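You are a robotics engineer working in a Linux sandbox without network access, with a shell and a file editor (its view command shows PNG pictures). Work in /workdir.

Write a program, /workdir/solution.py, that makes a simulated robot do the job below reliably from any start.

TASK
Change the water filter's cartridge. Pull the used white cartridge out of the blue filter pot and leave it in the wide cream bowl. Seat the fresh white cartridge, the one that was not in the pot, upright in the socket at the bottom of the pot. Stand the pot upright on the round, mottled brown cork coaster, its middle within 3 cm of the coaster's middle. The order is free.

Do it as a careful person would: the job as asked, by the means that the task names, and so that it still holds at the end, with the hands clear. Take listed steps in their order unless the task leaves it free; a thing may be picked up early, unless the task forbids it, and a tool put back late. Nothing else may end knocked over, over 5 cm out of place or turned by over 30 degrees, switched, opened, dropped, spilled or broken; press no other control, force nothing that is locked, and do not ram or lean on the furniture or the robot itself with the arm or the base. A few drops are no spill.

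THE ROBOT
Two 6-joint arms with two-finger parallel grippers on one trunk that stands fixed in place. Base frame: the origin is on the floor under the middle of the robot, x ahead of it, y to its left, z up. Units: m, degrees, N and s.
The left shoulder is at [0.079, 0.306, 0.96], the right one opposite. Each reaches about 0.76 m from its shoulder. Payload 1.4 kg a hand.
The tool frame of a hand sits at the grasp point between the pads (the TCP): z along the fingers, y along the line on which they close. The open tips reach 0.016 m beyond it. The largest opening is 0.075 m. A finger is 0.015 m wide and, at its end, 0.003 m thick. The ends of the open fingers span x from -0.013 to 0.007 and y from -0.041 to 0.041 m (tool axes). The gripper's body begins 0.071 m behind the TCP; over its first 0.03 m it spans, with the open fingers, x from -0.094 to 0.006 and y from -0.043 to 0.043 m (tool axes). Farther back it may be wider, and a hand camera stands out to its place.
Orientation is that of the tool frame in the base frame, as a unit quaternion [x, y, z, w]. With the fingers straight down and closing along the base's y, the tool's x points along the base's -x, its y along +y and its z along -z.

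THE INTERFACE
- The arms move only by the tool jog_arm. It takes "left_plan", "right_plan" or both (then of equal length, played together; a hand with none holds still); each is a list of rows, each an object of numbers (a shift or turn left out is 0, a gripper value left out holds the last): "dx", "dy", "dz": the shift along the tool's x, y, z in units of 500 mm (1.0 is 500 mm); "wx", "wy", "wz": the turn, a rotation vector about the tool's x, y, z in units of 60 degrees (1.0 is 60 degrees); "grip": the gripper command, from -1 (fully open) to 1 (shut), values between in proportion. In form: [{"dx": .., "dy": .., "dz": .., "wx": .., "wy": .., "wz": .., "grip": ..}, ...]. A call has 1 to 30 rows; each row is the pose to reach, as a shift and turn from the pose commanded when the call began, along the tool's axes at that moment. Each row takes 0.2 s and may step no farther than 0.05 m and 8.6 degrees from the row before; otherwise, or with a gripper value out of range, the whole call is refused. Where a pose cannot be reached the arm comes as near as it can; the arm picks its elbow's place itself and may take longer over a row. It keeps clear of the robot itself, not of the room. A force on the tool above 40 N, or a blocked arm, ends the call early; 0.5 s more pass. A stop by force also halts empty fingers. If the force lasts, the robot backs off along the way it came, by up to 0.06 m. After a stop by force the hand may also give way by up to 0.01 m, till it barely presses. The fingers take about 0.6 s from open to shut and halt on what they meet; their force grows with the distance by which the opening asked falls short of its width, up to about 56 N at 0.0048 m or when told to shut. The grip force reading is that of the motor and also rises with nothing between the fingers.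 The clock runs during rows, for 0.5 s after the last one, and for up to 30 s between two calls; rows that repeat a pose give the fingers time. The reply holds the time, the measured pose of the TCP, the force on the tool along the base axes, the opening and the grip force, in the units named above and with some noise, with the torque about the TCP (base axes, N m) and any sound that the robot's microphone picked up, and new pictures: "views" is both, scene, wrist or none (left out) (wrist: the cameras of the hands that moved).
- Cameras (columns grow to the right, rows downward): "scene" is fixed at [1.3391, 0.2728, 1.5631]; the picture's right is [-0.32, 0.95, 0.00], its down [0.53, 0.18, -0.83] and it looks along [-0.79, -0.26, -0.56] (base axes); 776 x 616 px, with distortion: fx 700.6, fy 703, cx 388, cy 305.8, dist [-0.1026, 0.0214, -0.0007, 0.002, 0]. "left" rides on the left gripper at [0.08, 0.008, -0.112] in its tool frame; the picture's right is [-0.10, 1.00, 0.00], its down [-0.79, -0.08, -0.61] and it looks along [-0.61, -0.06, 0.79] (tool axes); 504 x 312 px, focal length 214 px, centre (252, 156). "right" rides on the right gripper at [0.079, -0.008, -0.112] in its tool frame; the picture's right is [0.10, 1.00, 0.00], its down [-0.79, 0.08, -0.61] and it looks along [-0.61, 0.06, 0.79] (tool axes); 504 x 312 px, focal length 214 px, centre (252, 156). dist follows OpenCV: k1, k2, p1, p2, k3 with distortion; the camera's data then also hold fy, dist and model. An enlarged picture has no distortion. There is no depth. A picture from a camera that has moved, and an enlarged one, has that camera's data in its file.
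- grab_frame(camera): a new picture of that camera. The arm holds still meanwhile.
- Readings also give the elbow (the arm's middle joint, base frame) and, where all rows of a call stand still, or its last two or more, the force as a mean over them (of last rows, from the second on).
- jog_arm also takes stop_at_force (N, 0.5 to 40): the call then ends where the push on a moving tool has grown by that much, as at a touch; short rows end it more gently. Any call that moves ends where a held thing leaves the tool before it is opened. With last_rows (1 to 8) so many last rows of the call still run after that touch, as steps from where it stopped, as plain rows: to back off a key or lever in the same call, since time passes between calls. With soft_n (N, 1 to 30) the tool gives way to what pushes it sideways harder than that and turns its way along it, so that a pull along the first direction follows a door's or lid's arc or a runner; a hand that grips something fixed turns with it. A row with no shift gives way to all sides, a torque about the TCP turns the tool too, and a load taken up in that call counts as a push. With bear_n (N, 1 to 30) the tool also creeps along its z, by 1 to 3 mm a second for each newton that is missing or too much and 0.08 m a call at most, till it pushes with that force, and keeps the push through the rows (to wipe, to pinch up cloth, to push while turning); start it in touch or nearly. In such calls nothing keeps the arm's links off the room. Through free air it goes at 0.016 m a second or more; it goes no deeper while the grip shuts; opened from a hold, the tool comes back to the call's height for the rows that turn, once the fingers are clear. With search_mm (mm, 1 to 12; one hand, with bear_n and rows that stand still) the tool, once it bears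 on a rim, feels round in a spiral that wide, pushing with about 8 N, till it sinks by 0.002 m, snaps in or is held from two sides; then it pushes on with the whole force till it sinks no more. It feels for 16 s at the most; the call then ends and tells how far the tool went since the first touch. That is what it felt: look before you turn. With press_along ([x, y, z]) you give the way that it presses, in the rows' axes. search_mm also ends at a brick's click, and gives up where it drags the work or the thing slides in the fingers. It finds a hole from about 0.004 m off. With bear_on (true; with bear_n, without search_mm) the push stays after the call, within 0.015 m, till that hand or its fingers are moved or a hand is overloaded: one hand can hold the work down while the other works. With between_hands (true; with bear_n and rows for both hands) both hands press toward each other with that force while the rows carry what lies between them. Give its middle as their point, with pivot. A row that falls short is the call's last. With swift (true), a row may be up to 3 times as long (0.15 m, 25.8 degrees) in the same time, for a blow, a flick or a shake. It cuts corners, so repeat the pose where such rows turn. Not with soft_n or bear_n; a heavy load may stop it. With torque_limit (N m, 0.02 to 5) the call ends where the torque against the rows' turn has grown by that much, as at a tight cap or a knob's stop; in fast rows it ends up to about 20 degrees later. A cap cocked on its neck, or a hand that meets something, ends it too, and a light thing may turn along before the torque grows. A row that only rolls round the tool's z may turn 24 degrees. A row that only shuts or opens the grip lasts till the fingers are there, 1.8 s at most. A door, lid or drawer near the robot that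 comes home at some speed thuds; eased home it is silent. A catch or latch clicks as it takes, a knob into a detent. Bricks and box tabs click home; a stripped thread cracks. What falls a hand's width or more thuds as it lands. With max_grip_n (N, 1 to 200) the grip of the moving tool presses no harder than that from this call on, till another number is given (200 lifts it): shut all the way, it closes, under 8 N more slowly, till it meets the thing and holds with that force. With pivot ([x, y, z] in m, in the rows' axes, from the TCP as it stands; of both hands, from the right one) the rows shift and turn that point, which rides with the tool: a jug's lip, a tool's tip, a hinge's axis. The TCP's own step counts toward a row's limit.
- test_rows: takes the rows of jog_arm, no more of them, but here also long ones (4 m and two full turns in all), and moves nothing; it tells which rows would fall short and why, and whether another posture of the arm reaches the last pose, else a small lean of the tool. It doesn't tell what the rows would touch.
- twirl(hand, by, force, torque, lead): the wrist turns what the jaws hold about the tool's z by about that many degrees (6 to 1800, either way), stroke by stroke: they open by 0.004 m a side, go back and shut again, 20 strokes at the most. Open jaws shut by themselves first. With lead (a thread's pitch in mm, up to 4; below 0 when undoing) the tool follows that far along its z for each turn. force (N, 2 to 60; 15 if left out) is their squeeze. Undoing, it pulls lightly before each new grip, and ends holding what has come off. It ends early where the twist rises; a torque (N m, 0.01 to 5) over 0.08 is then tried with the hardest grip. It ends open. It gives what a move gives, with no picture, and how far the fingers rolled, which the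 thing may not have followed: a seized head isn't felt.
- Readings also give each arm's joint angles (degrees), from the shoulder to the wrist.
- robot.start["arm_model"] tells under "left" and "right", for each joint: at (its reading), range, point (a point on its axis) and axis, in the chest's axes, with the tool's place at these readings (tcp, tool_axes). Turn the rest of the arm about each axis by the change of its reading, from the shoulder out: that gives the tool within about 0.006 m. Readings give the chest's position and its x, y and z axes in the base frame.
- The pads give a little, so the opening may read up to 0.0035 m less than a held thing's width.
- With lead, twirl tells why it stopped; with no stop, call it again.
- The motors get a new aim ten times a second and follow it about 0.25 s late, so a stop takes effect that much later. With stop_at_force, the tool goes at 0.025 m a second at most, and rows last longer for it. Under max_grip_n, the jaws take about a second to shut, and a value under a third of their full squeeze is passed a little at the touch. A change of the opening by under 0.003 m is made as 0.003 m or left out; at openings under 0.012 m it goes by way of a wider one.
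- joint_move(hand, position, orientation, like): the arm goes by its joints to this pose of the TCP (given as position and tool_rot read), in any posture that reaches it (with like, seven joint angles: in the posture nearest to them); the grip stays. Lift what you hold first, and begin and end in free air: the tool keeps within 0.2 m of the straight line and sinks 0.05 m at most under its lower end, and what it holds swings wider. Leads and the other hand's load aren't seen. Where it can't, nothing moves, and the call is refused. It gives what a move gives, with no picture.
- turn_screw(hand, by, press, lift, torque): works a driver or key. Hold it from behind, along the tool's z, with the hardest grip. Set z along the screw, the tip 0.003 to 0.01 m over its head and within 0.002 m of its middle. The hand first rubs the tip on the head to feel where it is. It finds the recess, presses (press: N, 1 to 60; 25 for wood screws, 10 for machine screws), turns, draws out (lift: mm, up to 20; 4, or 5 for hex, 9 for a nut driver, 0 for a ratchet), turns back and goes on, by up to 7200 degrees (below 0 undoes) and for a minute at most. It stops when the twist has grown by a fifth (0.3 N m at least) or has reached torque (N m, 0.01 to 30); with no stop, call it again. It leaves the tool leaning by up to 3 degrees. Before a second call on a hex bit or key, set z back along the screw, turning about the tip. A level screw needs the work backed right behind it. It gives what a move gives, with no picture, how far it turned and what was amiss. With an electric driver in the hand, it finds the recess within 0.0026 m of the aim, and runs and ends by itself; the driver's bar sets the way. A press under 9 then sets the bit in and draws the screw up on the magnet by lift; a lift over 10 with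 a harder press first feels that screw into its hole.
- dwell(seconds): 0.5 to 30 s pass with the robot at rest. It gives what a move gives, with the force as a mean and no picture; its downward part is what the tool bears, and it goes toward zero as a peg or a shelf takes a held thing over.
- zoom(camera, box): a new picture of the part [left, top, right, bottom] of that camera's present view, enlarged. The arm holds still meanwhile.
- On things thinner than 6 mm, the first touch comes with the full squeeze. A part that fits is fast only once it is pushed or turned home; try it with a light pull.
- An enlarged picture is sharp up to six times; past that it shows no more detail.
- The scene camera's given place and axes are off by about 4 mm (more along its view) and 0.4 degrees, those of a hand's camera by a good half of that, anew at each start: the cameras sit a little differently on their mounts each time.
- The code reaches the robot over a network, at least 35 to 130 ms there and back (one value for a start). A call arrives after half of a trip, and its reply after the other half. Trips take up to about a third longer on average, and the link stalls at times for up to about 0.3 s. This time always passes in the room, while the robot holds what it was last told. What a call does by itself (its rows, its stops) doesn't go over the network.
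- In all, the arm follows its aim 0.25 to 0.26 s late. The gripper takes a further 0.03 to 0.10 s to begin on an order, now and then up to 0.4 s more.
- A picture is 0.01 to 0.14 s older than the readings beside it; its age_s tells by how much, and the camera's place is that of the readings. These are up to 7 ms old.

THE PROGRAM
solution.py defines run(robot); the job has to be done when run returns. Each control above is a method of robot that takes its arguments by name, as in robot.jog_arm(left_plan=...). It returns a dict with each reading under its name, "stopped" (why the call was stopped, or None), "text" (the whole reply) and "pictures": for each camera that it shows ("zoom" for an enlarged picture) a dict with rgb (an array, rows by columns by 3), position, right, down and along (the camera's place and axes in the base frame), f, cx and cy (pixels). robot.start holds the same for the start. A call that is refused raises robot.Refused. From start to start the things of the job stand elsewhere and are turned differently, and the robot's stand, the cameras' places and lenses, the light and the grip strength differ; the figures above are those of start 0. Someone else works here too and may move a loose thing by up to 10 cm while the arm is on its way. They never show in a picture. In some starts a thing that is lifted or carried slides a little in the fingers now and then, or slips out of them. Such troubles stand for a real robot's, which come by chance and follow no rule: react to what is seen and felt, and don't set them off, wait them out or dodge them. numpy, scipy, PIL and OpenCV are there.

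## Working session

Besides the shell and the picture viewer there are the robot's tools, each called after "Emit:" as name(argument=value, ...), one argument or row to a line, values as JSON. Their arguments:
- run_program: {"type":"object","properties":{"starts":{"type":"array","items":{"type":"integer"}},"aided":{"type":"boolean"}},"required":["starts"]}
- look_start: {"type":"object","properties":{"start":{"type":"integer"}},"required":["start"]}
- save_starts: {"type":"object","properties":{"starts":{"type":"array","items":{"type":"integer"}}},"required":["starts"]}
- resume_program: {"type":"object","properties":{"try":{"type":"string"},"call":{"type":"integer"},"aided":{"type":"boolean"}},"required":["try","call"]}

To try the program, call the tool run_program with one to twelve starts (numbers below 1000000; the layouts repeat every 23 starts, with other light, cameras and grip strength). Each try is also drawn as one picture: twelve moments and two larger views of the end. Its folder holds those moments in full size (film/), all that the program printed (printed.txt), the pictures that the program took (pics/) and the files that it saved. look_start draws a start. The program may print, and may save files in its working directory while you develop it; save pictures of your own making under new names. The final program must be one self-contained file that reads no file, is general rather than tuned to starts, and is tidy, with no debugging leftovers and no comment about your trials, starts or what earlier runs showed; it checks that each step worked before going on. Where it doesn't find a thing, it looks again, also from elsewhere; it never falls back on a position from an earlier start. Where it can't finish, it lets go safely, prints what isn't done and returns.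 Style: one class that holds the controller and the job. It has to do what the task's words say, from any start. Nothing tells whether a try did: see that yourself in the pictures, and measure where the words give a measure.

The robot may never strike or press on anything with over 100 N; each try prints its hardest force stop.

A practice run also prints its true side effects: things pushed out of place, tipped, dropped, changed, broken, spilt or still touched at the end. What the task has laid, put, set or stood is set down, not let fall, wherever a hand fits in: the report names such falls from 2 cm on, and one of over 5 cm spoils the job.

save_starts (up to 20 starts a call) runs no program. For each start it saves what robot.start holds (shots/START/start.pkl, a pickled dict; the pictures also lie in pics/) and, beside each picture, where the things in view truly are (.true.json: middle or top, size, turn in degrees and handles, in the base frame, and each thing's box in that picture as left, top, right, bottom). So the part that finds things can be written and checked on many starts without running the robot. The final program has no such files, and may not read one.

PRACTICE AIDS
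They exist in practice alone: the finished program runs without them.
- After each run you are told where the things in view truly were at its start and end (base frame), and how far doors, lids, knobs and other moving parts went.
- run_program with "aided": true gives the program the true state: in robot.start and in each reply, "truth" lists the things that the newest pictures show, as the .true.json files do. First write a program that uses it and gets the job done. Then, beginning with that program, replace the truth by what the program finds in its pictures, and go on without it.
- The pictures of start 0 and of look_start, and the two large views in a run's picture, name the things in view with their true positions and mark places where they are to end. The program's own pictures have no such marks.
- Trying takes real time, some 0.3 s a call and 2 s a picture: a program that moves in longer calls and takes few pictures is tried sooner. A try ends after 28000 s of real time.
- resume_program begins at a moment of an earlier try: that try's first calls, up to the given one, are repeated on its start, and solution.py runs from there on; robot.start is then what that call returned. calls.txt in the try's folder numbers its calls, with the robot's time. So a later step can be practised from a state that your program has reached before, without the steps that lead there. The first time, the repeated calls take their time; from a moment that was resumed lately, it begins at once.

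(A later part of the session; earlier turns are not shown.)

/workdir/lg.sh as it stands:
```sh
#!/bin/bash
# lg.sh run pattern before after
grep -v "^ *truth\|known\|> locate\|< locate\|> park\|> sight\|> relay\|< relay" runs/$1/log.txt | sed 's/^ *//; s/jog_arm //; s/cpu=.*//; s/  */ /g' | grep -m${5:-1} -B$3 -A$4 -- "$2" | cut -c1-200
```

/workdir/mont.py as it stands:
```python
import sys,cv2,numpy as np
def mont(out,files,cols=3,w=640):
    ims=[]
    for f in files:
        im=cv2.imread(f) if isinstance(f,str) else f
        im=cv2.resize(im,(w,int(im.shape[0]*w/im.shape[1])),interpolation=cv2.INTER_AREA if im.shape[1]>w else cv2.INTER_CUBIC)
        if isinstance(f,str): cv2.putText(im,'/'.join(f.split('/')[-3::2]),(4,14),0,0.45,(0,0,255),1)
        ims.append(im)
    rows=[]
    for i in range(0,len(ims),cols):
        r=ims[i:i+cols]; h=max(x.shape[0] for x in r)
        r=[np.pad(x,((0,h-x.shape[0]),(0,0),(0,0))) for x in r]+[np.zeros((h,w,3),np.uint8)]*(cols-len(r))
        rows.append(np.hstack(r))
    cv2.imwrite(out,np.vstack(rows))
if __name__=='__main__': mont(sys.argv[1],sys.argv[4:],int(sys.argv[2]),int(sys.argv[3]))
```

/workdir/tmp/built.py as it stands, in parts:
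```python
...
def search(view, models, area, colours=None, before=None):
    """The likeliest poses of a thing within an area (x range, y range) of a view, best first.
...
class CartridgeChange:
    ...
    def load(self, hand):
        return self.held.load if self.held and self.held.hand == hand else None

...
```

```bash
cd /workdir && grep -n "truth" runs/013_start4/log.txt | sed -n 1,60p | cut -c1-200; ./lg.sh 013_start4 "in the way" 0 110 1
```

```text
21:   truth filter cartridge [0.651, -0.057, 0.978] [0.934, 1.022] {'tilt': 0}
22:   truth stoneware fruit bowl [0.725, 0.325, 0.948] [0.914, 0.981] {'tilt': 0}
23:   truth filter cartridge' [0.754, 0.01, 0.958] [0.914, 1.002] {'tilt': 0}
24:   truth water filter pot [0.651, -0.057, 0.976] [0.914, 1.038] {'tilt': 0}
25:   truth cork coaster [0.427, 0.078, 0.917] [0.914, 0.92] {'tilt': 0}
53:   truth filter cartridge [0.651, -0.057, 0.978] [0.934, 1.022] {'tilt': 0}
54:   truth stoneware fruit bowl [0.725, 0.325, 0.948] [0.914, 0.981] {'tilt': 0}
55:   truth filter cartridge' [0.754, 0.01, 0.958] [0.914, 1.002] {'tilt': 0}
56:   truth water filter pot [0.651, -0.057, 0.976] [0.914, 1.038] {'tilt': 0}
57:   truth cork coaster [0.427, 0.078, 0.917] [0.914, 0.92] {'tilt': 0}
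92:         truth filter cartridge [0.627, -0.054, 0.98] [0.931, 1.03] {'tilt': 12}
93:         truth water filter pot [0.626, -0.053, 0.979] [0.902, 1.056] {'tilt': 12}
105:       truth filter cartridge [0.433, 0.09, 0.986] [0.938, 1.034] {'tilt': 8}
106:       truth water filter pot [0.431, 0.091, 0.984] [0.91, 1.058] {'tilt': 8}
126:       truth filter cartridge [0.432, 0.102, 1.006] [0.959, 1.053] {'tilt': 7}
127:       truth water filter pot [0.431, 0.102, 1.004] [0.934, 1.074] {'tilt': 7}
144:     truth filter cartridge [0.432, 0.102, 1.006] [0.96, 1.053] {'tilt': 7}
145:     truth stoneware fruit bowl [0.725, 0.325, 0.948] [0.914, 0.981] {'tilt': 0}
146:     truth filter cartridge' [0.754, 0.01, 0.958] [0.914, 1.002] {'tilt': 0}
147:     truth water filter pot [0.431, 0.102, 1.005] [0.935, 1.075] {'tilt': 7}
148:     truth cork coaster [0.427, 0.078, 0.917] [0.914, 0.92] {'tilt': 0}
155:       truth filter cartridge [0.579, 0.043, 0.985] [0.937, 1.032] {'tilt': 8}
156:       truth water filter pot [0.577, 0.043, 0.983] [0.912, 1.054] {'tilt': 7}
175:       truth filter cartridge [0.566, 0.025, 1.002] [0.956, 1.049] {'tilt': 6}
176:       truth water filter pot [0.564, 0.026, 1.0] [0.931, 1.07] {'tilt': 6}
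193:     truth filter cartridge [0.566, 0.025, 1.003] [0.956, 1.049] {'tilt': 6}
194:     truth stoneware fruit bowl [0.725, 0.325, 0.948] [0.914, 0.981] {'tilt': 0}
195:     truth filter cartridge' [0.754, 0.01, 0.958] [0.914, 1.002] {'tilt': 0}
196:     truth water filter pot [0.565, 0.026, 1.001] [0.932, 1.07] {'tilt': 6}
197:     truth cork coaster [0.427, 0.078, 0.917] [0.914, 0.92] {'tilt': 0}
204:       truth filter cartridge [0.581, 0.04, 0.99] [0.943, 1.037] {'tilt': 6}
205:       truth water filter pot [0.58, 0.041, 0.988] [0.918, 1.058] {'tilt': 6}
240:   truth filter cartridge [0.584, 0.044, 0.978] [0.934, 1.022] {'tilt': 0}
241:   truth stoneware fruit bowl [0.725, 0.325, 0.948] [0.914, 0.981] {'tilt': 0}
242:   truth filter cartridge' [0.754, 0.01, 0.958] [0.914, 1.002] {'tilt': 0}
243:   truth water filter pot [0.583, 0.045, 0.976] [0.914, 1.038] {'tilt': 0}
244:   truth cork coaster [0.427, 0.078, 0.917] [0.914, 0.92] {'tilt': 0}
277:         truth filter cartridge [0.576, 0.046, 1.0] [0.954, 1.046] {'tilt': 4}
278:         truth water filter pot [0.574, 0.046, 0.998] [0.931, 1.066] {'tilt': 4}
291:       truth filter cartridge [0.423, 0.084, 1.008] [0.962, 1.053] {'tilt': 3}
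292:       truth water filter pot [0.422, 0.084, 1.006] [0.939, 1.072] {'tilt': 3}
330:   truth filter cartridge [0.425, 0.079, 0.984] [0.94, 1.028] {'tilt': 0}
331:   truth stoneware fruit bowl [0.725, 0.325, 0.948] [0.914, 0.981] {'tilt': 0}
332:   truth filter cartridge' [0.754, 0.01, 0.958] [0.914, 1.002] {'tilt': 0}
333:   truth water filter pot [0.424, 0.079, 0.982] [0.92, 1.044] {'tilt': 0}
334:   truth cork coaster [0.427, 0.078, 0.917] [0.914, 0.92] {'tilt': 0}
369:         truth filter cartridge [0.424, 0.075, 1.113] [1.068, 1.158] {'tilt': 2}
382:       truth filter cartridge [0.68, 0.319, 0.993] [0.948, 1.039] {'tilt': 3}
425:   truth filter cartridge [0.689, 0.326, 0.964] [0.92, 1.008] {'tilt': 0}
426:   truth stoneware fruit bowl [0.725, 0.325, 0.948] [0.914, 0.981] {'tilt': 0}
427:   truth filter cartridge' [0.754, 0.01, 0.958] [0.914, 1.002] {'tilt': 0}
428:   truth water filter pot [0.424, 0.079, 0.982] [0.92, 1.044] {'tilt': 0}
429:   truth cork coaster [0.427, 0.078, 0.917] [0.914, 0.92] {'tilt': 0}
478:   truth filter cartridge [0.689, 0.326, 0.964] [0.92, 1.008] {'tilt': 0}
479:   truth stoneware fruit bowl [0.725, 0.325, 0.948] [0.914, 0.981] {'tilt': 0}
480:   truth filter cartridge' [0.724, -0.036, 0.958] [0.914, 1.002] {'tilt': 0}
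481:   truth water filter pot [0.424, 0.079, 0.982] [0.92, 1.044] {'tilt': 0}
482:   truth cork coaster [0.427, 0.078, 0.917] [0.914, 0.92] {'tilt': 0}
516:           truth filter cartridge' [0.715, -0.039, 0.986] [0.941, 1.031] {'tilt': 1}
524:         truth filter cartridge' [0.612, 0.102, 0.99] [0.945, 1.035] {'tilt': 2}
! put: RuntimeError('something is in the way of the pot')
! move_pot: RuntimeError('something is in the way of the pot')
> recover
> lift right
#38 right n=7 t=48.8 p=[0.3758, 0.1212, 1.0622] F=[-3.5, -4.8, -5.8] w=0.0041 g=57.1 
#39 right n=7 t=50.9 p=[0.375, 0.1226, 1.0701] F=[-2.1, -3.5, -7.2] w=0.004 g=57.6 
#40 right n=6 t=52.7 p=[0.379, 0.1288, 1.0786] F=[3.2, 3.6, -2.5] w=0.004 g=57.2 
#41 right n=3 t=53.9 p=[0.3802, 0.128, 1.0837] F=[1.1, 1.1, -4.9] w=0.004 g=57.2 
< sight_load None load=<[ 0.0963 -0.0657 0.0638] [-0.8207 -0.0014 -0.5714]> knob=[ 28.9578 -65.8095 16.9317] world=<[0.4261 0.0813 0.9645] [ 0.0002 -0.005 1. ]> 
> survey
fit[13] bowl d=[-0.0642 0.3611 0.148 ] lean=0.8 sup=0.91 n=95
fit[14] coaster d=[-0.0972 -0.0327 0.0121] lean=0.1 sup=0.89 n=57
fit[15] used d=[-0.0232 0.0246 -0.03 ] lean=0.7 sup=0.92 n=189
< survey [] 
> put right <lambda>
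> travel right ([0.5372 0.0772 1.0573] z=[ 0.6955 0.4357 -0.5714]) 0.0200
#45 right n=12 t=57.6 p=[0.5336, 0.0778, 1.0726] F=[-8.9, -6.8, -8.8] w=0.004 g=56.3 
#46 right n=2 t=58.6 p=[0.5365, 0.0784, 1.0608] F=[-6.6, -5.3, -8.8] w=0.004 g=57.4 
< sight_load None load=<[ 0.0963 -0.0657 0.0638] [-0.8207 -0.0014 -0.5714]> knob=[ 28.9578 -65.8095 16.9317] world=<[0.5686 0.0225 0.941 ] [ 0.006 -0.0112 0.9999]> 
> lower right ([0.5372 0.0772 1.0293] z=[ 0.6955 0.4357 -0.5714])
#47 right n=3 t=59.8 p=[0.5403, 0.0804, 1.0547] F=[6.4, 5.3, 2.6] w=0.004 g=57.3 
#48 right n=3 t=61.0 p=[0.5399, 0.0799, 1.0544] F=[6.3, 6.3, 2.6] w=0.004 g=57.1 
#49 right n=2 t=62.0 p=[0.5395, 0.0797, 1.0541] F=[7.8, 5.6, 2.2] w=0.004 g=56.8 
#50 right n=2 t=63.0 p=[0.5374, 0.0772, 1.0534] F=[3.6, 3.2, -0.8] w=0.0038 g=56.5 
#51 right n=2 t=64.0 p=[0.5376, 0.0773, 1.0529] F=[0.0, 1.0, -1.7] w=0.0038 g=57.0 
#52 right n=3 t=65.2 p=[0.5374, 0.0773, 1.0525] F=[2.8, 2.9, 1.8] w=0.0038 g=57.1 
#53 right n=3 t=66.3 p=[0.537, 0.0776, 1.052] F=[3.3, 4.5, 4.1] w=0.0038 g=56.8 
< lower 0.0190 
! put: RuntimeError('something is in the way of the pot')
! recover: RuntimeError('something is in the way of the pot')
> recover
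> lift right
#54 right n=8 t=68.5 p=[0.5227, 0.0639, 1.0529] F=[5.1, 5.0, -0.4] w=0.0038 g=57.5 
#55 right n=7 t=70.5 p=[0.516, 0.0585, 1.0566] F=[1.1, 0.5, -5.1] w=0.0038 g=57.3 
#56 right n=7 t=72.7 p=[0.5207, 0.0649, 1.0774] F=[7.9, 6.8, -0.2] w=0.0038 g=57.2 
< sight_load None load=<[ 0.0963 -0.0657 0.0638] [-0.8207 -0.0014 -0.5714]> knob=[ 28.9578 -65.8095 16.9317] world=<[0.5528 0.0073 0.9584] [0.0046 0.0032 1. ]> 
> survey
fit[16] bowl d=[ 0.0463 -0.2339 0.2573] lean=0.8 sup=0.93 n=95
fit[17] coaster d=[0. 0. 0.] lean=0.0 sup=0.00 n=0
fit[18] used d=[ 0.0148 -0.0136 -0.0229] lean=0.7 sup=0.92 n=189
< survey [] 
> put right <lambda>
> travel right ([0.5372 0.0772 1.0573] z=[ 0.6955 0.4357 -0.5714]) 0.0200
#60 right n=3 t=74.6 p=[0.534, 0.0743, 1.0758] F=[-6.0, -4.8, -6.1] w=0.0038 g=56.7 
#61 right n=3 t=75.8 p=[0.5361, 0.0773, 1.0648] F=[-1.0, -1.2, -3.4] w=0.0038 g=57.0 
< sight_load None load=<[ 0.0963 -0.0657 0.0638] [-0.8207 -0.0014 -0.5714]> knob=[ 28.9578 -65.8095 16.9317] world=<[0.5697 0.0213 0.9454] [-0.0064 -0.0101 0.9999]> 
> lower right ([0.5372 0.0772 1.0293] z=[ 0.6955 0.4357 -0.5714])
#62 right n=6 t=77.6 p=[0.5416, 0.0809, 1.0535] F=[9.7, 8.1, 4.6] w=0.0038 g=57.2 
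#63 right n=2 t=78.6 p=[0.5407, 0.0805, 1.0531] F=[6.2, 4.9, 1.2] w=0.0038 g=56.9 
#64 right n=2 t=79.6 p=[0.5382, 0.0796, 1.0512] F=[-0.8, -0.4, -2.9] w=0.0035 g=56.2 
#65 right n=3 t=80.8 p=[0.5371, 0.0778, 1.0504] F=[1.8, 1.8, -0.9] w=0.0034 g=56.8 
! lower: RuntimeError('the pot slipped out of the fingers')
! put: RuntimeError('the pot slipped out of the fingers')
! recover: RuntimeError('the pot slipped out of the fingers')
> recover
#66 right n=3 t=82.2 p=[0.5395, 0.0753, 1.0528] F=[-1.1, -1.5, -2.3] w=0.0403 g=0.1 
#67 right n=8 t=84.5 p=[0.5058, 0.0485, 1.0866] F=[5.2, 3.8, 2.2] w=0.0403 g=0.1 
> travel right ([ 0.3048 -0.4142 1.13 ] z=[ 0.5826 -0.2717 -0.766 ])
#68 right n=20 t=89.2 p=[0.3053, -0.4144, 1.1328] F=[-1.0, 2.0, -2.9] w=0.0403 g=0.0 
> survey
fit[19] pot d=[10.0769 22.6287 1.6054] lean=1.2 sup=0.71 n=222
fit[20] bowl d=[-0.0946 0.072 0.2183] lean=0.9 sup=0.91 n=95
fit[21] coaster d=[-0.1937 0.1868 0.036 ] lean=0.4 sup=0.96 n=57
fit[22] used d=[ 0.0002 -0.0017 -0.0196] lean=0.7 sup=0.93 n=189
< survey [] 
> move_pot
> pick pot plan_coaster
> approach pot plan_coaster
> choose_grip pot plan_coaster
< choose_grip {cost=0.1771, hand=left, pose=([ 0.5315 -0.0002 1.025 ] z=[ 0.4714 -0.5271 -0.7071]), height=None, opening=0.0400} 
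#73 left n=3 t=92.2 p=[0.304, 0.4133, 1.1339] F=[1.9, -0.1, 2.0] w=0.04 g=0.0 
> travel left ([0.4693 0.0648 1.115 ] z=[ 0.4714 -0.5271 -0.7071])
#74 left n=16 t=96.2 p=[0.4663, 0.0649, 1.1224] F=[-5.8, 2.4, -4.8] w=0.04 g=0.1 
fit[23] pot d=[ 12.0272 -14.9088 10.8995] lean=3.1 sup=0.84 n=189
< sight view drop=9.7 twist=[0.5626 4.0632 0. ] thing=<[0.5846 0.0358 0.914 ] [0. 0. 1.]> 
> choose_grip pot plan_coaster ['left']
< choose_grip {cost=0.0066, hand=left, pose=([ 0.548 -0.0191 1.025 ] z=[ 0.5881 -0.3926 -0.7071]), height=None, opening=0.0400} 
> travel left ([0.5127 0.0045 1.0674] z=[ 0.5881 -0.3926 -0.7071]) 0.0200
#76 left n=8 t=98.6 p=[0.5087, 0.0061, 1.0796] F=[-2.7, 1.8, -1.0] w=0.04 g=0.1 
fit[24] pot d=[-1.2297 -2.6554 3.4375] lean=0.5 sup=0.77 n=169
< sight view drop=13.5 twist=[1.0478 4.2968 0. ] thing=<[0.5836 0.0346 0.914 ] [0. 0. 1.]> 
> choose_grip pot plan_coaster ['left'] {cost=0.0066, hand=left, pose=([ 0.548 -0.0191 1.025 ] z=[ 0.5881 -0.3926 -0.7071]), height=None, opening=0.0400}
< choose_grip {cost=0.0077, hand=left, pose=([ 0.5468 -0.0202 1.025 ] z=[ 0.5871 -0.3942 -0.7071]), height=None, opening=0.0400} 
#78 left n=8 t=101.0 p=[0.5374, -0.0129, 1.0524] F=[-7.0, 5.2, -4.2] w=0.04 g=0.0 
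#79 left n=7 t=103.0 p=[0.5458, -0.0191, 1.0389] F=[-4.3, 3.3, -2.1] w=0.04 g=0.1 
< approach {cost=0.0077, hand=left, pose=([ 0.5468 -0.0202 1.025 ] z=[ 0.5871 -0.3942 -0.7071]), height=None, opening=0.0400} 
#80 left n=3 t=104.6 p=[0.5477, -0.0178, 1.0401] F=[-5.2, 3.9, -0.2] w=0.0054 g=57.2 
> lift left
#81 left n=7 t=106.6 p=[0.5336, -0.0119, 1.044] F=[-0.7, 0.8, -2.0] w=0.0053 g=57.3 
#82 left n=7 t=108.6 p=[0.5386, -0.0152, 1.0492] F=[0.2, -0.2, -5.4] w=0.0053 g=57.4 
#83 left n=6 t=110.4 p=[0.5397, -0.0138, 1.0664] F=[1.7, -1.4, -4.1] w=0.0053 g=57.4 
< sight_load None load=<[0.0775 0.0654 0.0802] [-0.7041 0.0015 -0.7101]> knob=[19.7378 65.5689 22.0064] world=<[0.5774 0.0405 0.9418] [-0.0023 -0.0036 1. ]> 
< pick left load=<[0.0775 0.0654 0.0802] [-0.7041 0.0015 -0.7101]> knob=[19.7378 65.5689 22.0064] world=<[0.5774 0.0405 0.9418] [-0.0023 -0.0036 1. ]> 
> put left plan_coaster coaster
> travel left ([0.3891 0.0206 1.0594] z=[ 0.6004 -0.3679 -0.7101]) 0.0200
#84 left n=11 t=113.2 p=[0.3878, 0.0226, 1.0856] F=[3.9, -3.1, -0.7] w=0.0037 g=57.3 
#85 left n=2 t=114.2 p=[0.3887, 0.0211, 1.0726] F=[1.8, -0.4, -3.2] w=0.0037 g=57.4 
> has_moved coaster
fit[25] coaster d=[ 0.2602 -0.1927 -0.0029] lean=0.1 sup=1.00 n=46
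< has_moved False 
< sight_load None load=<[0.0775 0.0654 0.0802] [-0.7041 0.0015 -0.7101]> knob=[19.7378 65.5689 22.0064] world=<[0.425 0.0759 0.9478] [-0.0074 0.0034 1. ]> 
> lower left ([0.3891 0.0206 1.0314] z=[ 0.6004 -0.3679 -0.7101])
#87 left n=3 t=115.8 p=[0.3891, 0.0213, 1.0605] F=[0.3, -0.8, -4.3] w=0.0037 g=56.8 
#88 left n=3 t=117.0 p=[0.3888, 0.0202, 1.0581] F=[2.9, -1.3, -0.1] w=0.0037 g=56.4 
#89 left n=3 t=118.3 p=[0.3885, 0.0203, 1.0544] F=[1.1, -1.2, -1.1] w=0.0037 g=57.2 
#90 left n=3 t=119.5 p=[0.389, 0.0209, 1.0498] F=[2.8, -2.4, -0.1] w=0.0037 g=57.3 
#91 left n=3 t=120.7 p=[0.3902, 0.0201, 1.0494] F=[2.2, -3.6, 2.0] w=0.0037 g=56.7 
#92 left n=3 t=121.9 p=[0.3897, 0.0204, 1.0492] F=[1.4, -2.8, 0.9] w=0.0036 g=56.9 
#93 left n=3 t=123.1 p=[0.3891, 0.0202, 1.0486] F=[0.1, -2.2, 1.1] w=0.0036 g=57.2 
#94 left n=3 t=124.3 p=[0.3895, 0.0205, 1.0481] F=[-1.5, 1.6, -0.3] w=0.0036 g=57.2 
#95 left n=3 t=125.5 p=[0.3896, 0.0198, 1.0479] F=[0.8, -1.0, 4.4] w=0.0036 g=56.9 
```

View /workdir/runs/013_start4/fit_012.jpg

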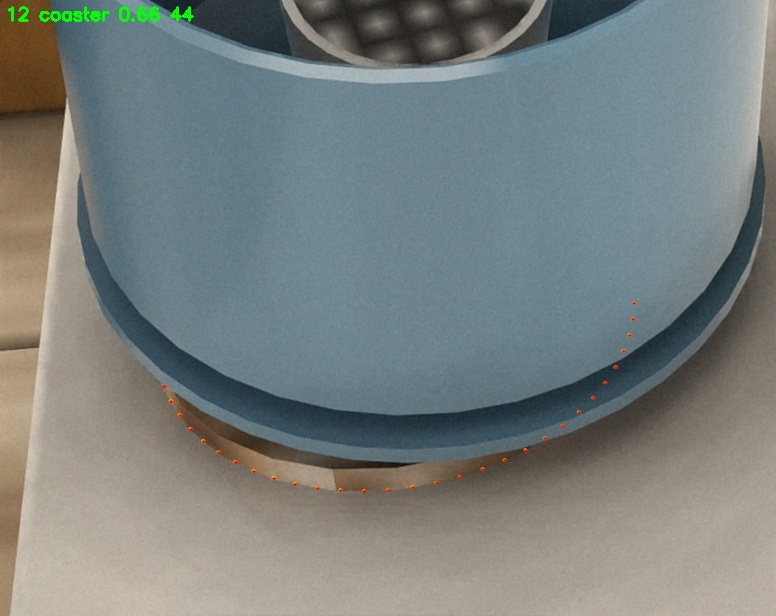

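```bash
cd /workdir && python3 mont.py tmp/m.png 3 520 runs/013_start15/fit_026.jpg runs/013_start15/fit_027.jpg runs/013_start15/fit_028.jpg runs/013_start15/film/$(ls runs/013_start15/film | sed -n 5p) runs/013_start15/film/$(ls runs/013_start15/film | sed -n 6p) runs/013_start15/film/$(ls runs/013_start15/film | sed -n 7p); grep -n "truth filter cartridge'" runs/013_start15/log.txt | awk '{$1="";print}' | uniq | head -20; grep "< sight view\|just out" runs/013_start15/log.txt | sed -n 5,60p | cut -c1-140
```

```text
 truth filter cartridge' [0.808, -0.14, 0.958] [0.914, 1.002] {'tilt': 0}
 truth filter cartridge' [0.809, -0.141, 0.958] [0.914, 1.002] {'tilt': 0}
 truth filter cartridge' [0.81, -0.143, 0.958] [0.914, 1.002] {'tilt': 0}
 truth filter cartridge' [0.811, -0.144, 0.958] [0.914, 1.002] {'tilt': 0}
 truth filter cartridge' [0.812, -0.145, 0.958] [0.914, 1.002] {'tilt': 0}
 truth filter cartridge' [0.813, -0.145, 0.958] [0.914, 1.002] {'tilt': 0}
        < sight view drop=-10.5 twist=[-0.7052 -4.6387  0.    ] thing=<[ 0.8159 -0.1395  0.914 ] [0. 0. 1.]> cpu=0.1
        < sight view drop=-17.3 twist=[-0.5688 -3.7898  0.    ] thing=<[ 0.8214 -0.1415  0.914 ] [0. 0. 1.]> cpu=0.1
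        < sight view drop=-27.3 twist=[-0.4654 -4.9335  0.    ] thing=<[ 0.8271 -0.1428  0.914 ] [0. 0. 1.]> cpu=0.1
      ! approach: RuntimeError('the fresh cartridge is just out of reach')
    ! pick: RuntimeError('the fresh cartridge is just out of reach')
  ! relay: RuntimeError('the fresh cartridge is just out of reach')
! seat_fresh: RuntimeError('the fresh cartridge is just out of reach')
        < sight view drop=-10.4 twist=[-0.5295 -4.6797  0.    ] thing=<[ 0.8158 -0.1372  0.914 ] [0. 0. 1.]> cpu=0.1
        < sight view drop=-17.2 twist=[-0.5385 -3.8207  0.    ] thing=<[ 0.8215 -0.1416  0.914 ] [0. 0. 1.]> cpu=0.1
        < sight view drop=-15.9 twist=[-0.6991 -3.8108  0.    ] thing=<[ 0.8311 -0.142   0.914 ] [0. 0. 1.]> cpu=0.1
      ! approach: RuntimeError('the fresh cartridge is just out of reach')
    ! pick: RuntimeError('the fresh cartridge is just out of reach')
  ! relay: RuntimeError('the fresh cartridge is just out of reach')
! seat_fresh: RuntimeError('the fresh cartridge is just out of reach')
        < sight view drop=-14.0 twist=[-0.997  -4.3618  0.    ] thing=<[ 0.8186 -0.1382  0.914 ] [0. 0. 1.]> cpu=0.1
        < sight view drop=-17.3 twist=[-0.6349 -3.724   0.    ] thing=<[ 0.8216 -0.1413  0.914 ] [0. 0. 1.]> cpu=0.1
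        < sight view drop=-15.5 twist=[-0.6757 -3.6974  0.    ] thing=<[ 0.8295 -0.1411  0.914 ] [0. 0. 1.]> cpu=0.1
      ! approach: RuntimeError('the fresh cartridge is just out of reach')
    ! pick: RuntimeError('the fresh cartridge is just out of reach')
  ! relay: RuntimeError('the fresh cartridge is just out of reach')
! seat_fresh: RuntimeError('the fresh cartridge is just out of reach')
        < sight view drop=-14.2 twist=[-0.9998 -4.3588  0.    ] thing=<[ 0.8187 -0.1383  0.914 ] [0. 0. 1.]> cpu=0.1
        < sight view drop=-17.3 twist=[-0.6587 -3.7229  0.    ] thing=<[ 0.8217 -0.1414  0.914 ] [0. 0. 1.]> cpu=0.1
        < sight view drop=-16.6 twist=[-0.7225 -3.5356  0.    ] thing=<[ 0.8285 -0.1411  0.914 ] [0. 0. 1.]> cpu=0.1
      ! approach: RuntimeError('the fresh cartridge is just out of reach')
    ! pick: RuntimeError('the fresh cartridge is just out of reach')
  ! relay: RuntimeError('the fresh cartridge is just out of reach')
! seat_fresh: RuntimeError('the fresh cartridge is just out of reach')
        < sight view drop=-14.7 twist=[-0.7374 -4.264   0.    ] thing=<[ 0.8202 -0.14    0.914 ] [0. 0. 1.]> cpu=0.1
        < sight view drop=-17.2 twist=[-0.5557 -3.7032  0.    ] thing=<[ 0.8227 -0.1454  0.914 ] [0. 0. 1.]> cpu=0.1
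        < sight view drop=-15.9 twist=[-0.6941 -3.6957  0.    ] thing=<[ 0.8295 -0.1416  0.914 ] [0. 0. 1.]> cpu=0.1
      ! approach: RuntimeError('the fresh cartridge is just out of reach')
    ! pick: RuntimeError('the fresh cartridge is just out of reach')
  ! relay: RuntimeError('the fresh cartridge is just out of reach')
! seat_fresh: RuntimeError('the fresh cartridge is just out of reach')
        < sight view drop=-13.7 twist=[-0.68   -4.4418  0.    ] thing=<[ 0.8182 -0.1394  0.914 ] [0. 0. 1.]> cpu=0.1
        < sight view drop=-17.1 twist=[-0.603  -3.7522  0.    ] thing=<[ 0.8224 -0.1422  0.914 ] [0. 0. 1.]> cpu=0.1
        < sight view drop=-16.0 twist=[-0.5614 -3.698   0.    ] thing=<[ 0.8286 -0.1423  0.914 ] [0. 0. 1.]> cpu=0.1
      ! approach: RuntimeError('the fresh cartridge is just out of reach')
    ! pick: RuntimeError('the fresh cartridge is just out of reach')
  ! relay: RuntimeError('the fresh cartridge is just out of reach')
! seat_fresh: RuntimeError('the fresh cartridge is just out of reach')
        < sight view drop=-14.4 twist=[-1.056  -4.4062  0.    ] thing=<[ 0.8193 -0.1387  0.914 ] [0. 0. 1.]> cpu=0.1
        < sight view drop=-17.1 twist=[-0.6157 -3.8233  0.    ] thing=<[ 0.8232 -0.1424  0.914 ] [0. 0. 1.]> cpu=0.1
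        < sight view drop=-16.0 twist=[-0.5768 -3.5531  0.    ] thing=<[ 0.8294 -0.1456  0.914 ] [0. 0. 1.]> cpu=0.1
      ! approach: RuntimeError('the fresh cartridge is just out of reach')
    ! pick: RuntimeError('the fresh cartridge is just out of reach')
  ! relay: RuntimeError('the fresh cartridge is just out of reach')
! seat_fresh: RuntimeError('the fresh cartridge is just out of reach')
        < sight view drop=-10.8 twist=[-0.5102 -4.593   0.    ] thing=<[ 0.8158 -0.1384  0.914 ] [0. 0. 1.]> cpu=0.1
        < sight view drop=-17.4 twist=[-0.5321 -3.848   0.    ] thing=<[ 0.8223 -0.1423  0.914 ] [0. 0. 1.]> cpu=0.1
        < sight view drop=-15.7 twist=[-0.611  -3.7772  0.    ] thing=<[ 0.8294 -0.1419  0.914 ] [0. 0. 1.]> cpu=0.1
      ! approach: RuntimeError('the fresh cartridge is just out of reach')
    ! pick: RuntimeError('the fresh cartridge is just out of reach')
  ! relay: RuntimeError('the fresh cartridge is just out of reach')
! seat_fresh: RuntimeError('the fresh cartridge is just out of reach')
```

View /workdir/tmp/m.png

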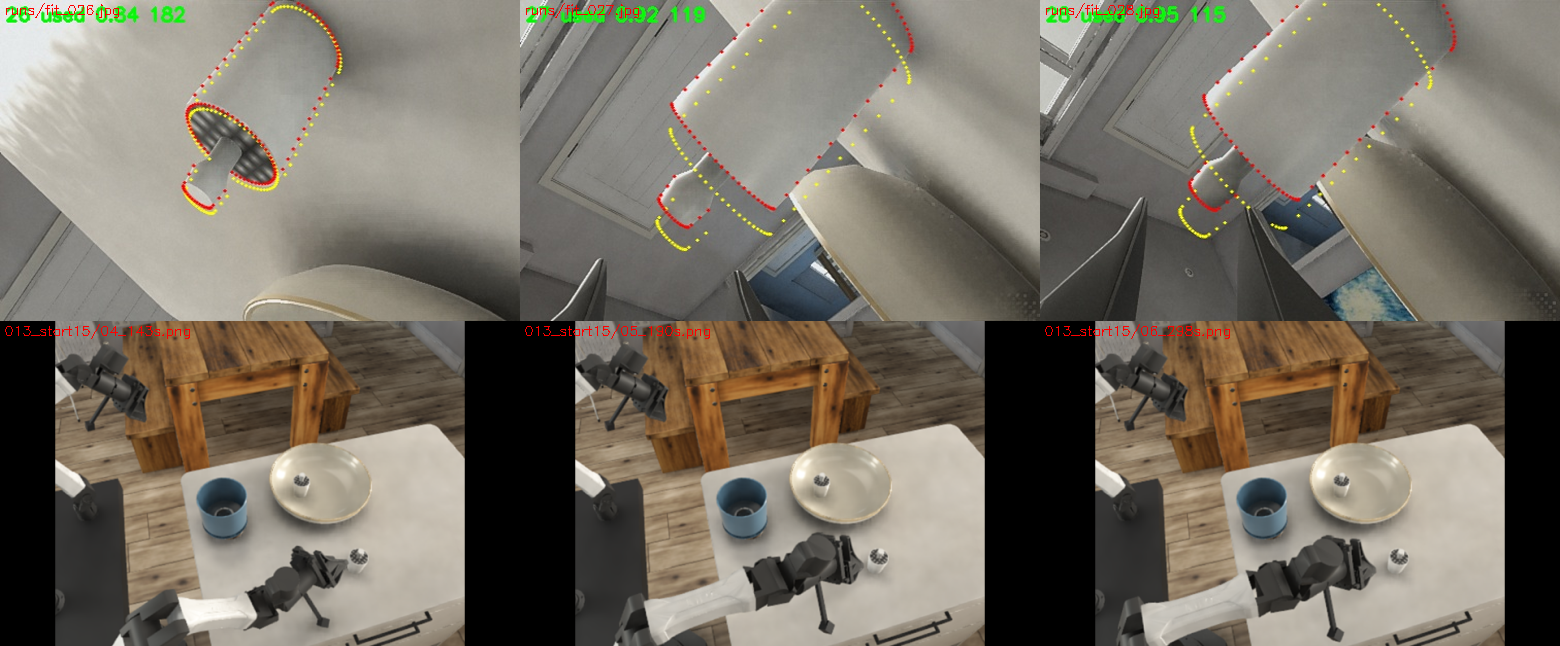

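```bash
cd /workdir && cat > t8.py <<'EOF'
import pickle, sys
from dev import *
st, calls = pickle.load(open('runs/013_start15/calls.pkl','rb'))
print(st['arm_model']['right'])
for i in list(range(90,108)):
    n,k,r = calls[i]
    if n=='jog_arm':
        print(i+1, r['right_position'], r['right_joint angles'], r['right_elbow'], r['right_contact_force'], r['right_torque'])
EOF
python3 t8.py; cat dev.py | head -40
```

```text
{'at': [0.23, 7.94, 0.0, 118.34, 54.14, 89.68, -0.3], 'range': [[-148.0, 173.0], [-88.0, 118.0], [0.0, 0.0], [2.0, 175.0], [-88.0, 88.0], [2.0, 178.0], [-118.0, 118.0]], 'point': [[0.06, -0.3, -0.0409], [0.08, -0.2999, 0.0], [0.08, -0.2999, 0.0], [0.1165, -0.2997, 0.2615], [0.3495, -0.2988, 0.1648], [0.3884, -0.2987, 0.0905], [0.3487, -0.2986, 0.0555]], 'axis': [[0.0, 0.0, 1.0], [-0.0041, 1.0, 0.0], [0.0, 0.0, 0.0], [-0.0041, 1.0, 0.0], [-0.0041, 1.0, 0.0], [-1.0, -0.0041, 0.0075], [-0.0075, 0.0055, -1.0]], 'slides': [False, False, False, False, False, False, False], 'tcp': [0.3037, -0.2983, -0.0751], 'tool_axes': [[-0.9999, -0.0093, 0.0074], [-0.0092, 0.9999, 0.0056], [-0.0075, 0.0055, -1.0]]}
91 [0.6428, -0.224, 1.1087] [5.1, 38.8, 0.0, 38.8, 49.0, 71.1, -45.9] [0.245, -0.284, 1.166] [1.1, -0.2, 3.4] [-0.03, 0.01, -0.05]
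92 [0.6433, -0.2194, 1.0901] [5.5, 39.1, 0.0, 41.4, 48.0, 71.0, -46.4] [0.2461, -0.2819, 1.165] [4.8, 1.1, 3.4] [-0.01, 0.07, -0.04]
93 [0.644, -0.2185, 1.0924] [5.5, 39.3, 0.0, 40.7, 48.2, 70.6, -46.4] [0.246, -0.2819, 1.1641] [-5.9, -1.3, -2.1] [0.02, -0.04, -0.03]
95 [0.7694, -0.1635, 0.9924] [8.6, 56.5, 0.0, 60.0, -21.4, 71.4, -35.6] [0.298, -0.264, 1.1059] [-6.2, -1.4, 0.7] [-0.04, 0.01, 0.01]
97 [0.7951, -0.1554, 0.985] [9.1, 65.9, 0.0, 45.9, -19.0, 72.2, -35.5] [0.318, -0.259, 1.0681] [-7.5, -1.6, 1.8] [-0.01, -0.01, 0.04]
98 [0.8111, -0.1467, 0.9612] [9.8, 77.8, 0.0, 25.0, -7.3, 73.2, -35.5] [0.3338, -0.2529, 1.0161] [13.1, 1.7, -1.7] [-0.02, 0.12, 0.01]
99 [0.8108, -0.147, 0.9918] [9.8, 75.4, 0.0, 25.5, -8.2, 73.2, -35.5] [0.3309, -0.2528, 1.027] [3.4, 0.5, 0.0] [0.0, 0.04, 0.03]
100 [0.8089, -0.1468, 0.9888] [9.7, 73.7, 0.0, 29.3, -10.1, 73.0, -35.6] [0.3289, -0.254, 1.034] [-6.2, -1.6, -0.9] [0.04, -0.01, 0.02]
101 [0.8108, -0.1463, 0.9824] [9.8, 76.8, 0.0, 23.5, -6.0, 73.0, -35.6] [0.3329, -0.2532, 1.02] [7.3, 1.8, 0.4] [0.0, 0.13, 0.02]
103 [0.8093, -0.1492, 0.9901] [9.5, 73.5, 0.0, 30.2, -11.4, 72.6, -35.9] [0.3291, -0.2548, 1.035] [-14.1, -2.4, 0.3] [-0.02, -0.1, 0.01]
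104 [0.8114, -0.1492, 0.9786] [9.5, 76.9, 0.0, 24.1, -6.6, 72.8, -35.9] [0.3331, -0.254, 1.0199] [7.7, 2.2, 4.1] [-0.52, 0.8, -0.4]
105 [0.8093, -0.1498, 0.9849] [9.5, 73.4, 0.0, 31.3, -12.3, 72.8, -36.0] [0.3291, -0.2552, 1.0351] [-14.7, -2.3, 2.3] [-0.18, 0.09, -0.14]
106 [0.811, -0.1503, 0.9781] [9.4, 76.5, 0.0, 24.7, -6.6, 72.5, -35.7] [0.3331, -0.255, 1.021] [9.0, 3.3, 5.1] [-0.54, 0.88, -0.46]
107 [0.8098, -0.1504, 0.9788] [9.4, 74.4, 0.0, 29.5, -10.1, 72.5, -35.7] [0.3309, -0.2549, 1.0311] [-9.9, -0.5, 3.2] [-0.33, 0.26, -0.22]
108 [0.8099, -0.1504, 0.9779] [9.4, 75.0, 0.0, 28.0, -8.8, 72.6, -35.7] [0.3312, -0.2548, 1.0279] [-2.1, 1.0, 3.2] [-0.24, 0.23, -0.05]
import pickle,json,glob,copy
_src=''.join(open(_f).read() for _f in sorted(glob.glob('src/*.py')))
open('tmp/built.py','w').write(_src)
exec(compile(_src,'tmp/built.py','exec'))
from mont import mont
def draw(view,things,others=(),scale=1,txt=''):
    im=cv2.resize(view.rgb[:,:,::-1].astype(np.uint8),None,fx=scale,fy=scale,interpolation=cv2.INTER_CUBIC)
    for t in things:
        P,N,C=outline(view,t,[o for o in others if o is not t],96)
        for u in project(view,P): cv2.circle(im,tuple(int(x) for x in ((u+.5)*scale-.5)*16),16,(0,0,255),-1,cv2.LINE_AA,4)
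    cv2.putText(im,txt,(5,20),0,0.6,(0,255,0),2)
    return im
def tbody(t):
    sh={'w':POT,'s':BOWL,'c':COASTER,'f':CARTRIDGE}[t['name'][0]]
    return body(sh,[*t['centre'][:2],t['foot_top_z'][0]])

def truth(i):
    T={}
    for t in json.load(open(f'shots/{i}/pics/000_scene.true.json'))['things']:
        if 'centre' not in t or t['name'][0] not in 'wscf': continue
        n={'w':'pot','s':'bowl','c':'coaster','f':'fresh'}[t['name'][0]]
        T['used' if n=='fresh' and t['centre'][2]>0.97 else n]=tbody(t)
    return T
def start(i): return pickle.load(open(f'shots/{i}/start.pkl','rb'))
```

```bash
cd /workdir && cat > t9.py <<'EOF'
import re, sys, glob, numpy as np
np.set_printoptions(precision=1, suppress=True, linewidth=200)
def arr(s): return np.array([float(x) for x in s.split()])
for run in sys.argv[1:]:
    truth={}; last=None; pend=None; hand=None; n=0
    L=open(f'runs/{run}/log.txt').read().split('\n')
    print(run)
    for i,l in enumerate(L):
        m=re.search(r"truth (.*?) \[([-\d., ]+)\]",l)
        if m: truth[m[1]]=arr(m[2].replace(',',' '))
        m=re.search(r"> sight (\w+) (\w+)",l)
        if m: hand,name=m[1],m[2]
        m=re.search(r"jog_arm (\w+) .*? p=\[(.*?)\]",l)
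        if m: last=arr(m[2].replace(',',' '))
        m=re.search(r"< sight view drop=([-\d.]+) twist=\[(.*?)\] thing=<\[(.*?)\]",l)
        if m:
            for l2 in L[i+1:i+6]:
                m2=re.search(r"truth (.*?) \[([-\d., ]+)\]",l2)
                if m2: truth[m2[1]]=arr(m2[2].replace(',',' '))
                else: break
            p=arr(m[3]); t=min(truth.values(),key=lambda t:np.hypot(*(t-p)[:2]))
            base=np.array([0.06,0.3 if hand=='left' else -0.3]); d=p[:2]-base; r=np.linalg.norm(d); u=d/r
            e=(p-t)[:2]*1000
            n+=1
            if n<14: print(f"  {hand:5s} {name:5s} r={r:.3f} hand r={np.linalg.norm(last[:2]-base):.3f} z={last[2]:.3f} radial={e@u:5.1f} lat={e@[-u[1],u[0]]:5.1f} drop={m[1]:>6s} twist={arr(m[2])[:2]}")
EOF
python3 t9.py 013_start15 013_start4 013_start0 013_start1 013_start6
```

```text
013_start15
  right pot   r=0.512 hand r=0.473 z=1.081 radial=  0.1 lat= -3.6 drop= -12.1 twist=[-1.5 -3.5]
  right pot   r=0.514 hand r=0.464 z=1.050 radial=  2.3 lat= -7.1 drop= -12.3 twist=[-1.4 -3.6]
  left  pot   r=0.481 hand r=0.478 z=1.079 radial=  2.3 lat= -3.9 drop=   6.6 twist=[1.2 2.5]
  left  pot   r=0.481 hand r=0.457 z=1.053 radial=  2.9 lat= -1.7 drop=   8.4 twist=[1.1 1.7]
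  right fresh r=0.773 hand r=0.590 z=1.092 radial=  7.8 lat= -1.2 drop= -10.5 twist=[-0.7 -4.6]
  right fresh r=0.778 hand r=0.722 z=0.992 radial= 12.8 lat= -4.2 drop= -17.3 twist=[-0.6 -3.8]
  right fresh r=0.783 hand r=0.766 z=0.982 radial= 18.1 lat= -6.6 drop= -27.3 twist=[-0.5 -4.9]
  right fresh r=0.773 hand r=0.586 z=1.088 radial=  8.2 lat=  1.1 drop= -10.4 twist=[-0.5 -4.7]
  right fresh r=0.778 hand r=0.722 z=0.993 radial= 12.9 lat= -4.3 drop= -17.2 twist=[-0.5 -3.8]
  right fresh r=0.787 hand r=0.765 z=0.982 radial= 22.2 lat= -6.6 drop= -15.9 twist=[-0.7 -3.8]
  right fresh r=0.776 hand r=0.647 z=1.071 radial= 10.7 lat= -0.5 drop= -14.0 twist=[-1.  -4.4]
  right fresh r=0.778 hand r=0.724 z=0.987 radial= 13.0 lat= -4.0 drop= -17.3 twist=[-0.6 -3.7]
  right fresh r=0.786 hand r=0.765 z=0.982 radial= 20.8 lat= -5.4 drop= -15.5 twist=[-0.7 -3.7]
013_start4
  right pot   r=0.637 hand r=0.542 z=1.146 radial= -1.6 lat= -2.1 drop=   0.6 twist=[-3.4  0.1]
  right pot   r=0.636 hand r=0.570 z=1.070 radial= -3.2 lat= -4.0 drop=   3.7 twist=[-3.5 -1.3]
  left  pot   r=0.587 hand r=0.469 z=1.122 radial=  4.2 lat= -7.1 drop=   9.7 twist=[0.6 4.1]
  left  pot   r=0.587 hand r=0.536 z=1.080 radial=  3.9 lat= -8.6 drop=  13.5 twist=[1.  4.3]
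  left  pot   r=0.433 hand r=0.392 z=1.103 radial=  3.9 lat= -9.3 drop=  10.4 twist=[0.6 4. ]
  left  pot   r=0.434 hand r=0.404 z=1.060 radial=  5.2 lat=-10.2 drop=  12.0 twist=[0.8 3.9]
  left  fresh r=0.760 hand r=0.572 z=1.149 radial=  7.5 lat= -6.0 drop=  16.7 twist=[0.3 3.5]
  right fresh r=0.717 hand r=0.533 z=1.134 radial=  2.3 lat= -4.0 drop=   2.7 twist=[-3.  -0.9]
  right fresh r=0.712 hand r=0.674 z=1.012 radial= -3.0 lat= -1.2 drop=   1.9 twist=[-3.4 -0.2]
  left  fresh r=0.596 hand r=0.557 z=1.066 radial=  8.1 lat= -8.4 drop=  10.3 twist=[0.6 3.5]
  left  fresh r=0.597 hand r=0.567 z=1.036 radial=  8.9 lat= -9.6 drop=   9.7 twist=[0.5 4.3]
  left  pot   r=0.434 hand r=0.368 z=1.154 radial=  4.9 lat= -6.6 drop=   8.3 twist=[0.7 4.4]
  left  pot   r=0.433 hand r=0.437 z=1.092 radial=  4.0 lat= -8.4 drop=  13.4 twist=[1.  4.4]
013_start0
  right pot   r=0.514 hand r=0.484 z=1.082 radial= -0.8 lat= -1.6 drop=   0.4 twist=[ 0.6 -0.2]
  right pot   r=0.514 hand r=0.470 z=1.063 radial= -0.9 lat= -2.5 drop=   0.6 twist=[ 0.6 -0.1]
  left  pot   r=0.405 hand r=0.404 z=1.075 radial= -1.5 lat=  4.5 drop=  -3.3 twist=[ 1.7 -0.9]
  left  pot   r=0.407 hand r=0.381 z=1.045 radial= -0.1 lat=  6.7 drop=  -4.0 twist=[ 1.8 -1.8]
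  right fresh r=0.675 hand r=0.546 z=1.089 radial=  4.0 lat=  0.4 drop=  -0.3 twist=[ 0.7 -1.5]
  right fresh r=0.672 hand r=0.637 z=1.017 radial=  1.0 lat=  2.4 drop=  -0.9 twist=[ 0.6 -1.3]
  right pot   r=0.532 hand r=0.443 z=1.123 radial=  0.5 lat= -1.3 drop=  -0.0 twist=[0.2 0. ]
  right pot   r=0.531 hand r=0.536 z=1.088 radial= -0.0 lat= -0.1 drop=   1.3 twist=[ 0.  -0.8]
  right pot   r=0.532 hand r=0.533 z=1.065 radial=  0.8 lat=  0.7 drop=   2.7 twist=[ 0.2 -0.7]
  right pot   r=0.531 hand r=0.502 z=1.096 radial= -0.5 lat=  1.4 drop=   1.3 twist=[0.3 0. ]
013_start1
  left  pot   r=0.482 hand r=0.472 z=1.081 radial= -1.5 lat=  5.2 drop=  -1.7 twist=[ 2.9 -2.3]
  left  pot   r=0.480 hand r=0.437 z=1.062 radial= -3.0 lat=  8.3 drop=  -1.6 twist=[ 3.  -1.8]
  left  pot   r=0.323 hand r=0.319 z=1.070 radial=  1.0 lat=  2.2 drop=  -3.1 twist=[ 2.8 -1.9]
  left  pot   r=0.324 hand r=0.296 z=1.045 radial= -2.0 lat= -3.2 drop=  -3.5 twist=[ 2.8 -2.7]
  right fresh r=0.616 hand r=0.552 z=1.075 radial=  7.4 lat= -6.8 drop=  -4.1 twist=[-3.  -2.4]
  right fresh r=0.616 hand r=0.583 z=1.012 radial=  7.4 lat= -6.1 drop=  -2.4 twist=[-3.1 -2.6]
  right pot   r=0.567 hand r=0.489 z=1.126 radial= -0.3 lat=-14.3 drop=  -0.9 twist=[-2.8 -1.1]
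  right pot   r=0.570 hand r=0.571 z=1.087 radial=  0.6 lat= -2.9 drop=   1.9 twist=[-4.  -1.5]
  right pot   r=0.570 hand r=0.571 z=1.063 radial=  1.8 lat= -5.1 drop=   3.3 twist=[-3.7 -1.5]
  right pot   r=0.568 hand r=0.511 z=1.120 radial= -2.1 lat=-12.6 drop=   0.0 twist=[-3.4 -1.2]
013_start6
  left  pot   r=0.599 hand r=0.525 z=1.104 radial=  5.6 lat=-13.4 drop=  12.2 twist=[-0.6  4.8]
  left  pot   r=0.594 hand r=0.549 z=1.083 radial=  0.4 lat= -6.7 drop=  13.4 twist=[-1.1  4. ]
  left  pot   r=0.479 hand r=0.478 z=1.089 radial=  3.1 lat= -4.5 drop=   9.3 twist=[-0.6  4.1]
  left  pot   r=0.480 hand r=0.451 z=1.056 radial=  3.2 lat= -3.0 drop=  12.0 twist=[-1.   3.4]
  right fresh r=0.671 hand r=0.542 z=1.114 radial=  1.1 lat=  3.1 drop=   4.0 twist=[-1.5 -0.3]
  right fresh r=0.668 hand r=0.633 z=1.023 radial= -1.6 lat=  4.0 drop=   4.5 twist=[-1.7 -0. ]
  right pot   r=0.615 hand r=0.520 z=1.126 radial= -4.9 lat=  0.3 drop=   6.2 twist=[-2.5  1.4]
  left  fresh r=0.515 hand r=0.513 z=1.042 radial=  4.7 lat= -6.9 drop=  10.3 twist=[0. 3.]
  left  fresh r=0.515 hand r=0.489 z=1.030 radial=  4.0 lat=-10.2 drop=  12.6 twist=[-0.3  2.8]
  left  pot   r=0.479 hand r=0.389 z=1.156 radial=  2.2 lat= -6.9 drop=  10.2 twist=[-1.1  4.3]
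  left  pot   r=0.478 hand r=0.479 z=1.098 radial= -0.7 lat= -2.7 drop=  13.0 twist=[-0.8  4.4]
  left  pot   r=0.478 hand r=0.478 z=1.076 radial= -0.6 lat= -1.2 drop=  12.8 twist=[-1.   4.1]
  left  pot   r=0.479 hand r=0.477 z=1.089 radial=  1.2 lat= -5.0 drop=   9.8 twist=[-0.7  4.2]
```

```bash
cd /workdir && ls; ls *.py | head -30; sed -n 95,110p runs/013_start15/calls.txt | cut -c1-200; ls tmp | head -30
```

```text
__pycache__
base_exp.py
build.sh
debug.py
dev.py
kin.py
lg.sh
mont.py
pics
prof.py
runs
shots
solution.py
src
start0
t1.py
t2.py
t3.py
t4.py
t5.py
t6.py
t7.py
t8.py
t9.py
tmp
base_exp.py
debug.py
dev.py
kin.py
mont.py
prof.py
solution.py
t1.py
t2.py
t3.py
t4.py
t5.py
t6.py
t7.py
t8.py
t9.py
95 125.2 s jog_arm
96 125.2 s zoom
97 127.1 s jog_arm
98 128.8 s jog_arm
99 130.8 s jog_arm
100 131.9 s jog_arm
101 133.1 s jog_arm
102 133.1 s zoom
103 134.3 s jog_arm
104 136.1 s jog_arm
105 137.2 s jog_arm
106 138.9 s jog_arm
107 139.9 s jog_arm
108 141.2 s jog_arm
109 143.4 s jog_arm
110 148.2 s jog_arm
a.png
a.py
a.txt
b.txt
built.py
list.txt
m.png
m0.png
m1.png
m2.png
m3.png
o1
o2
src_012
```

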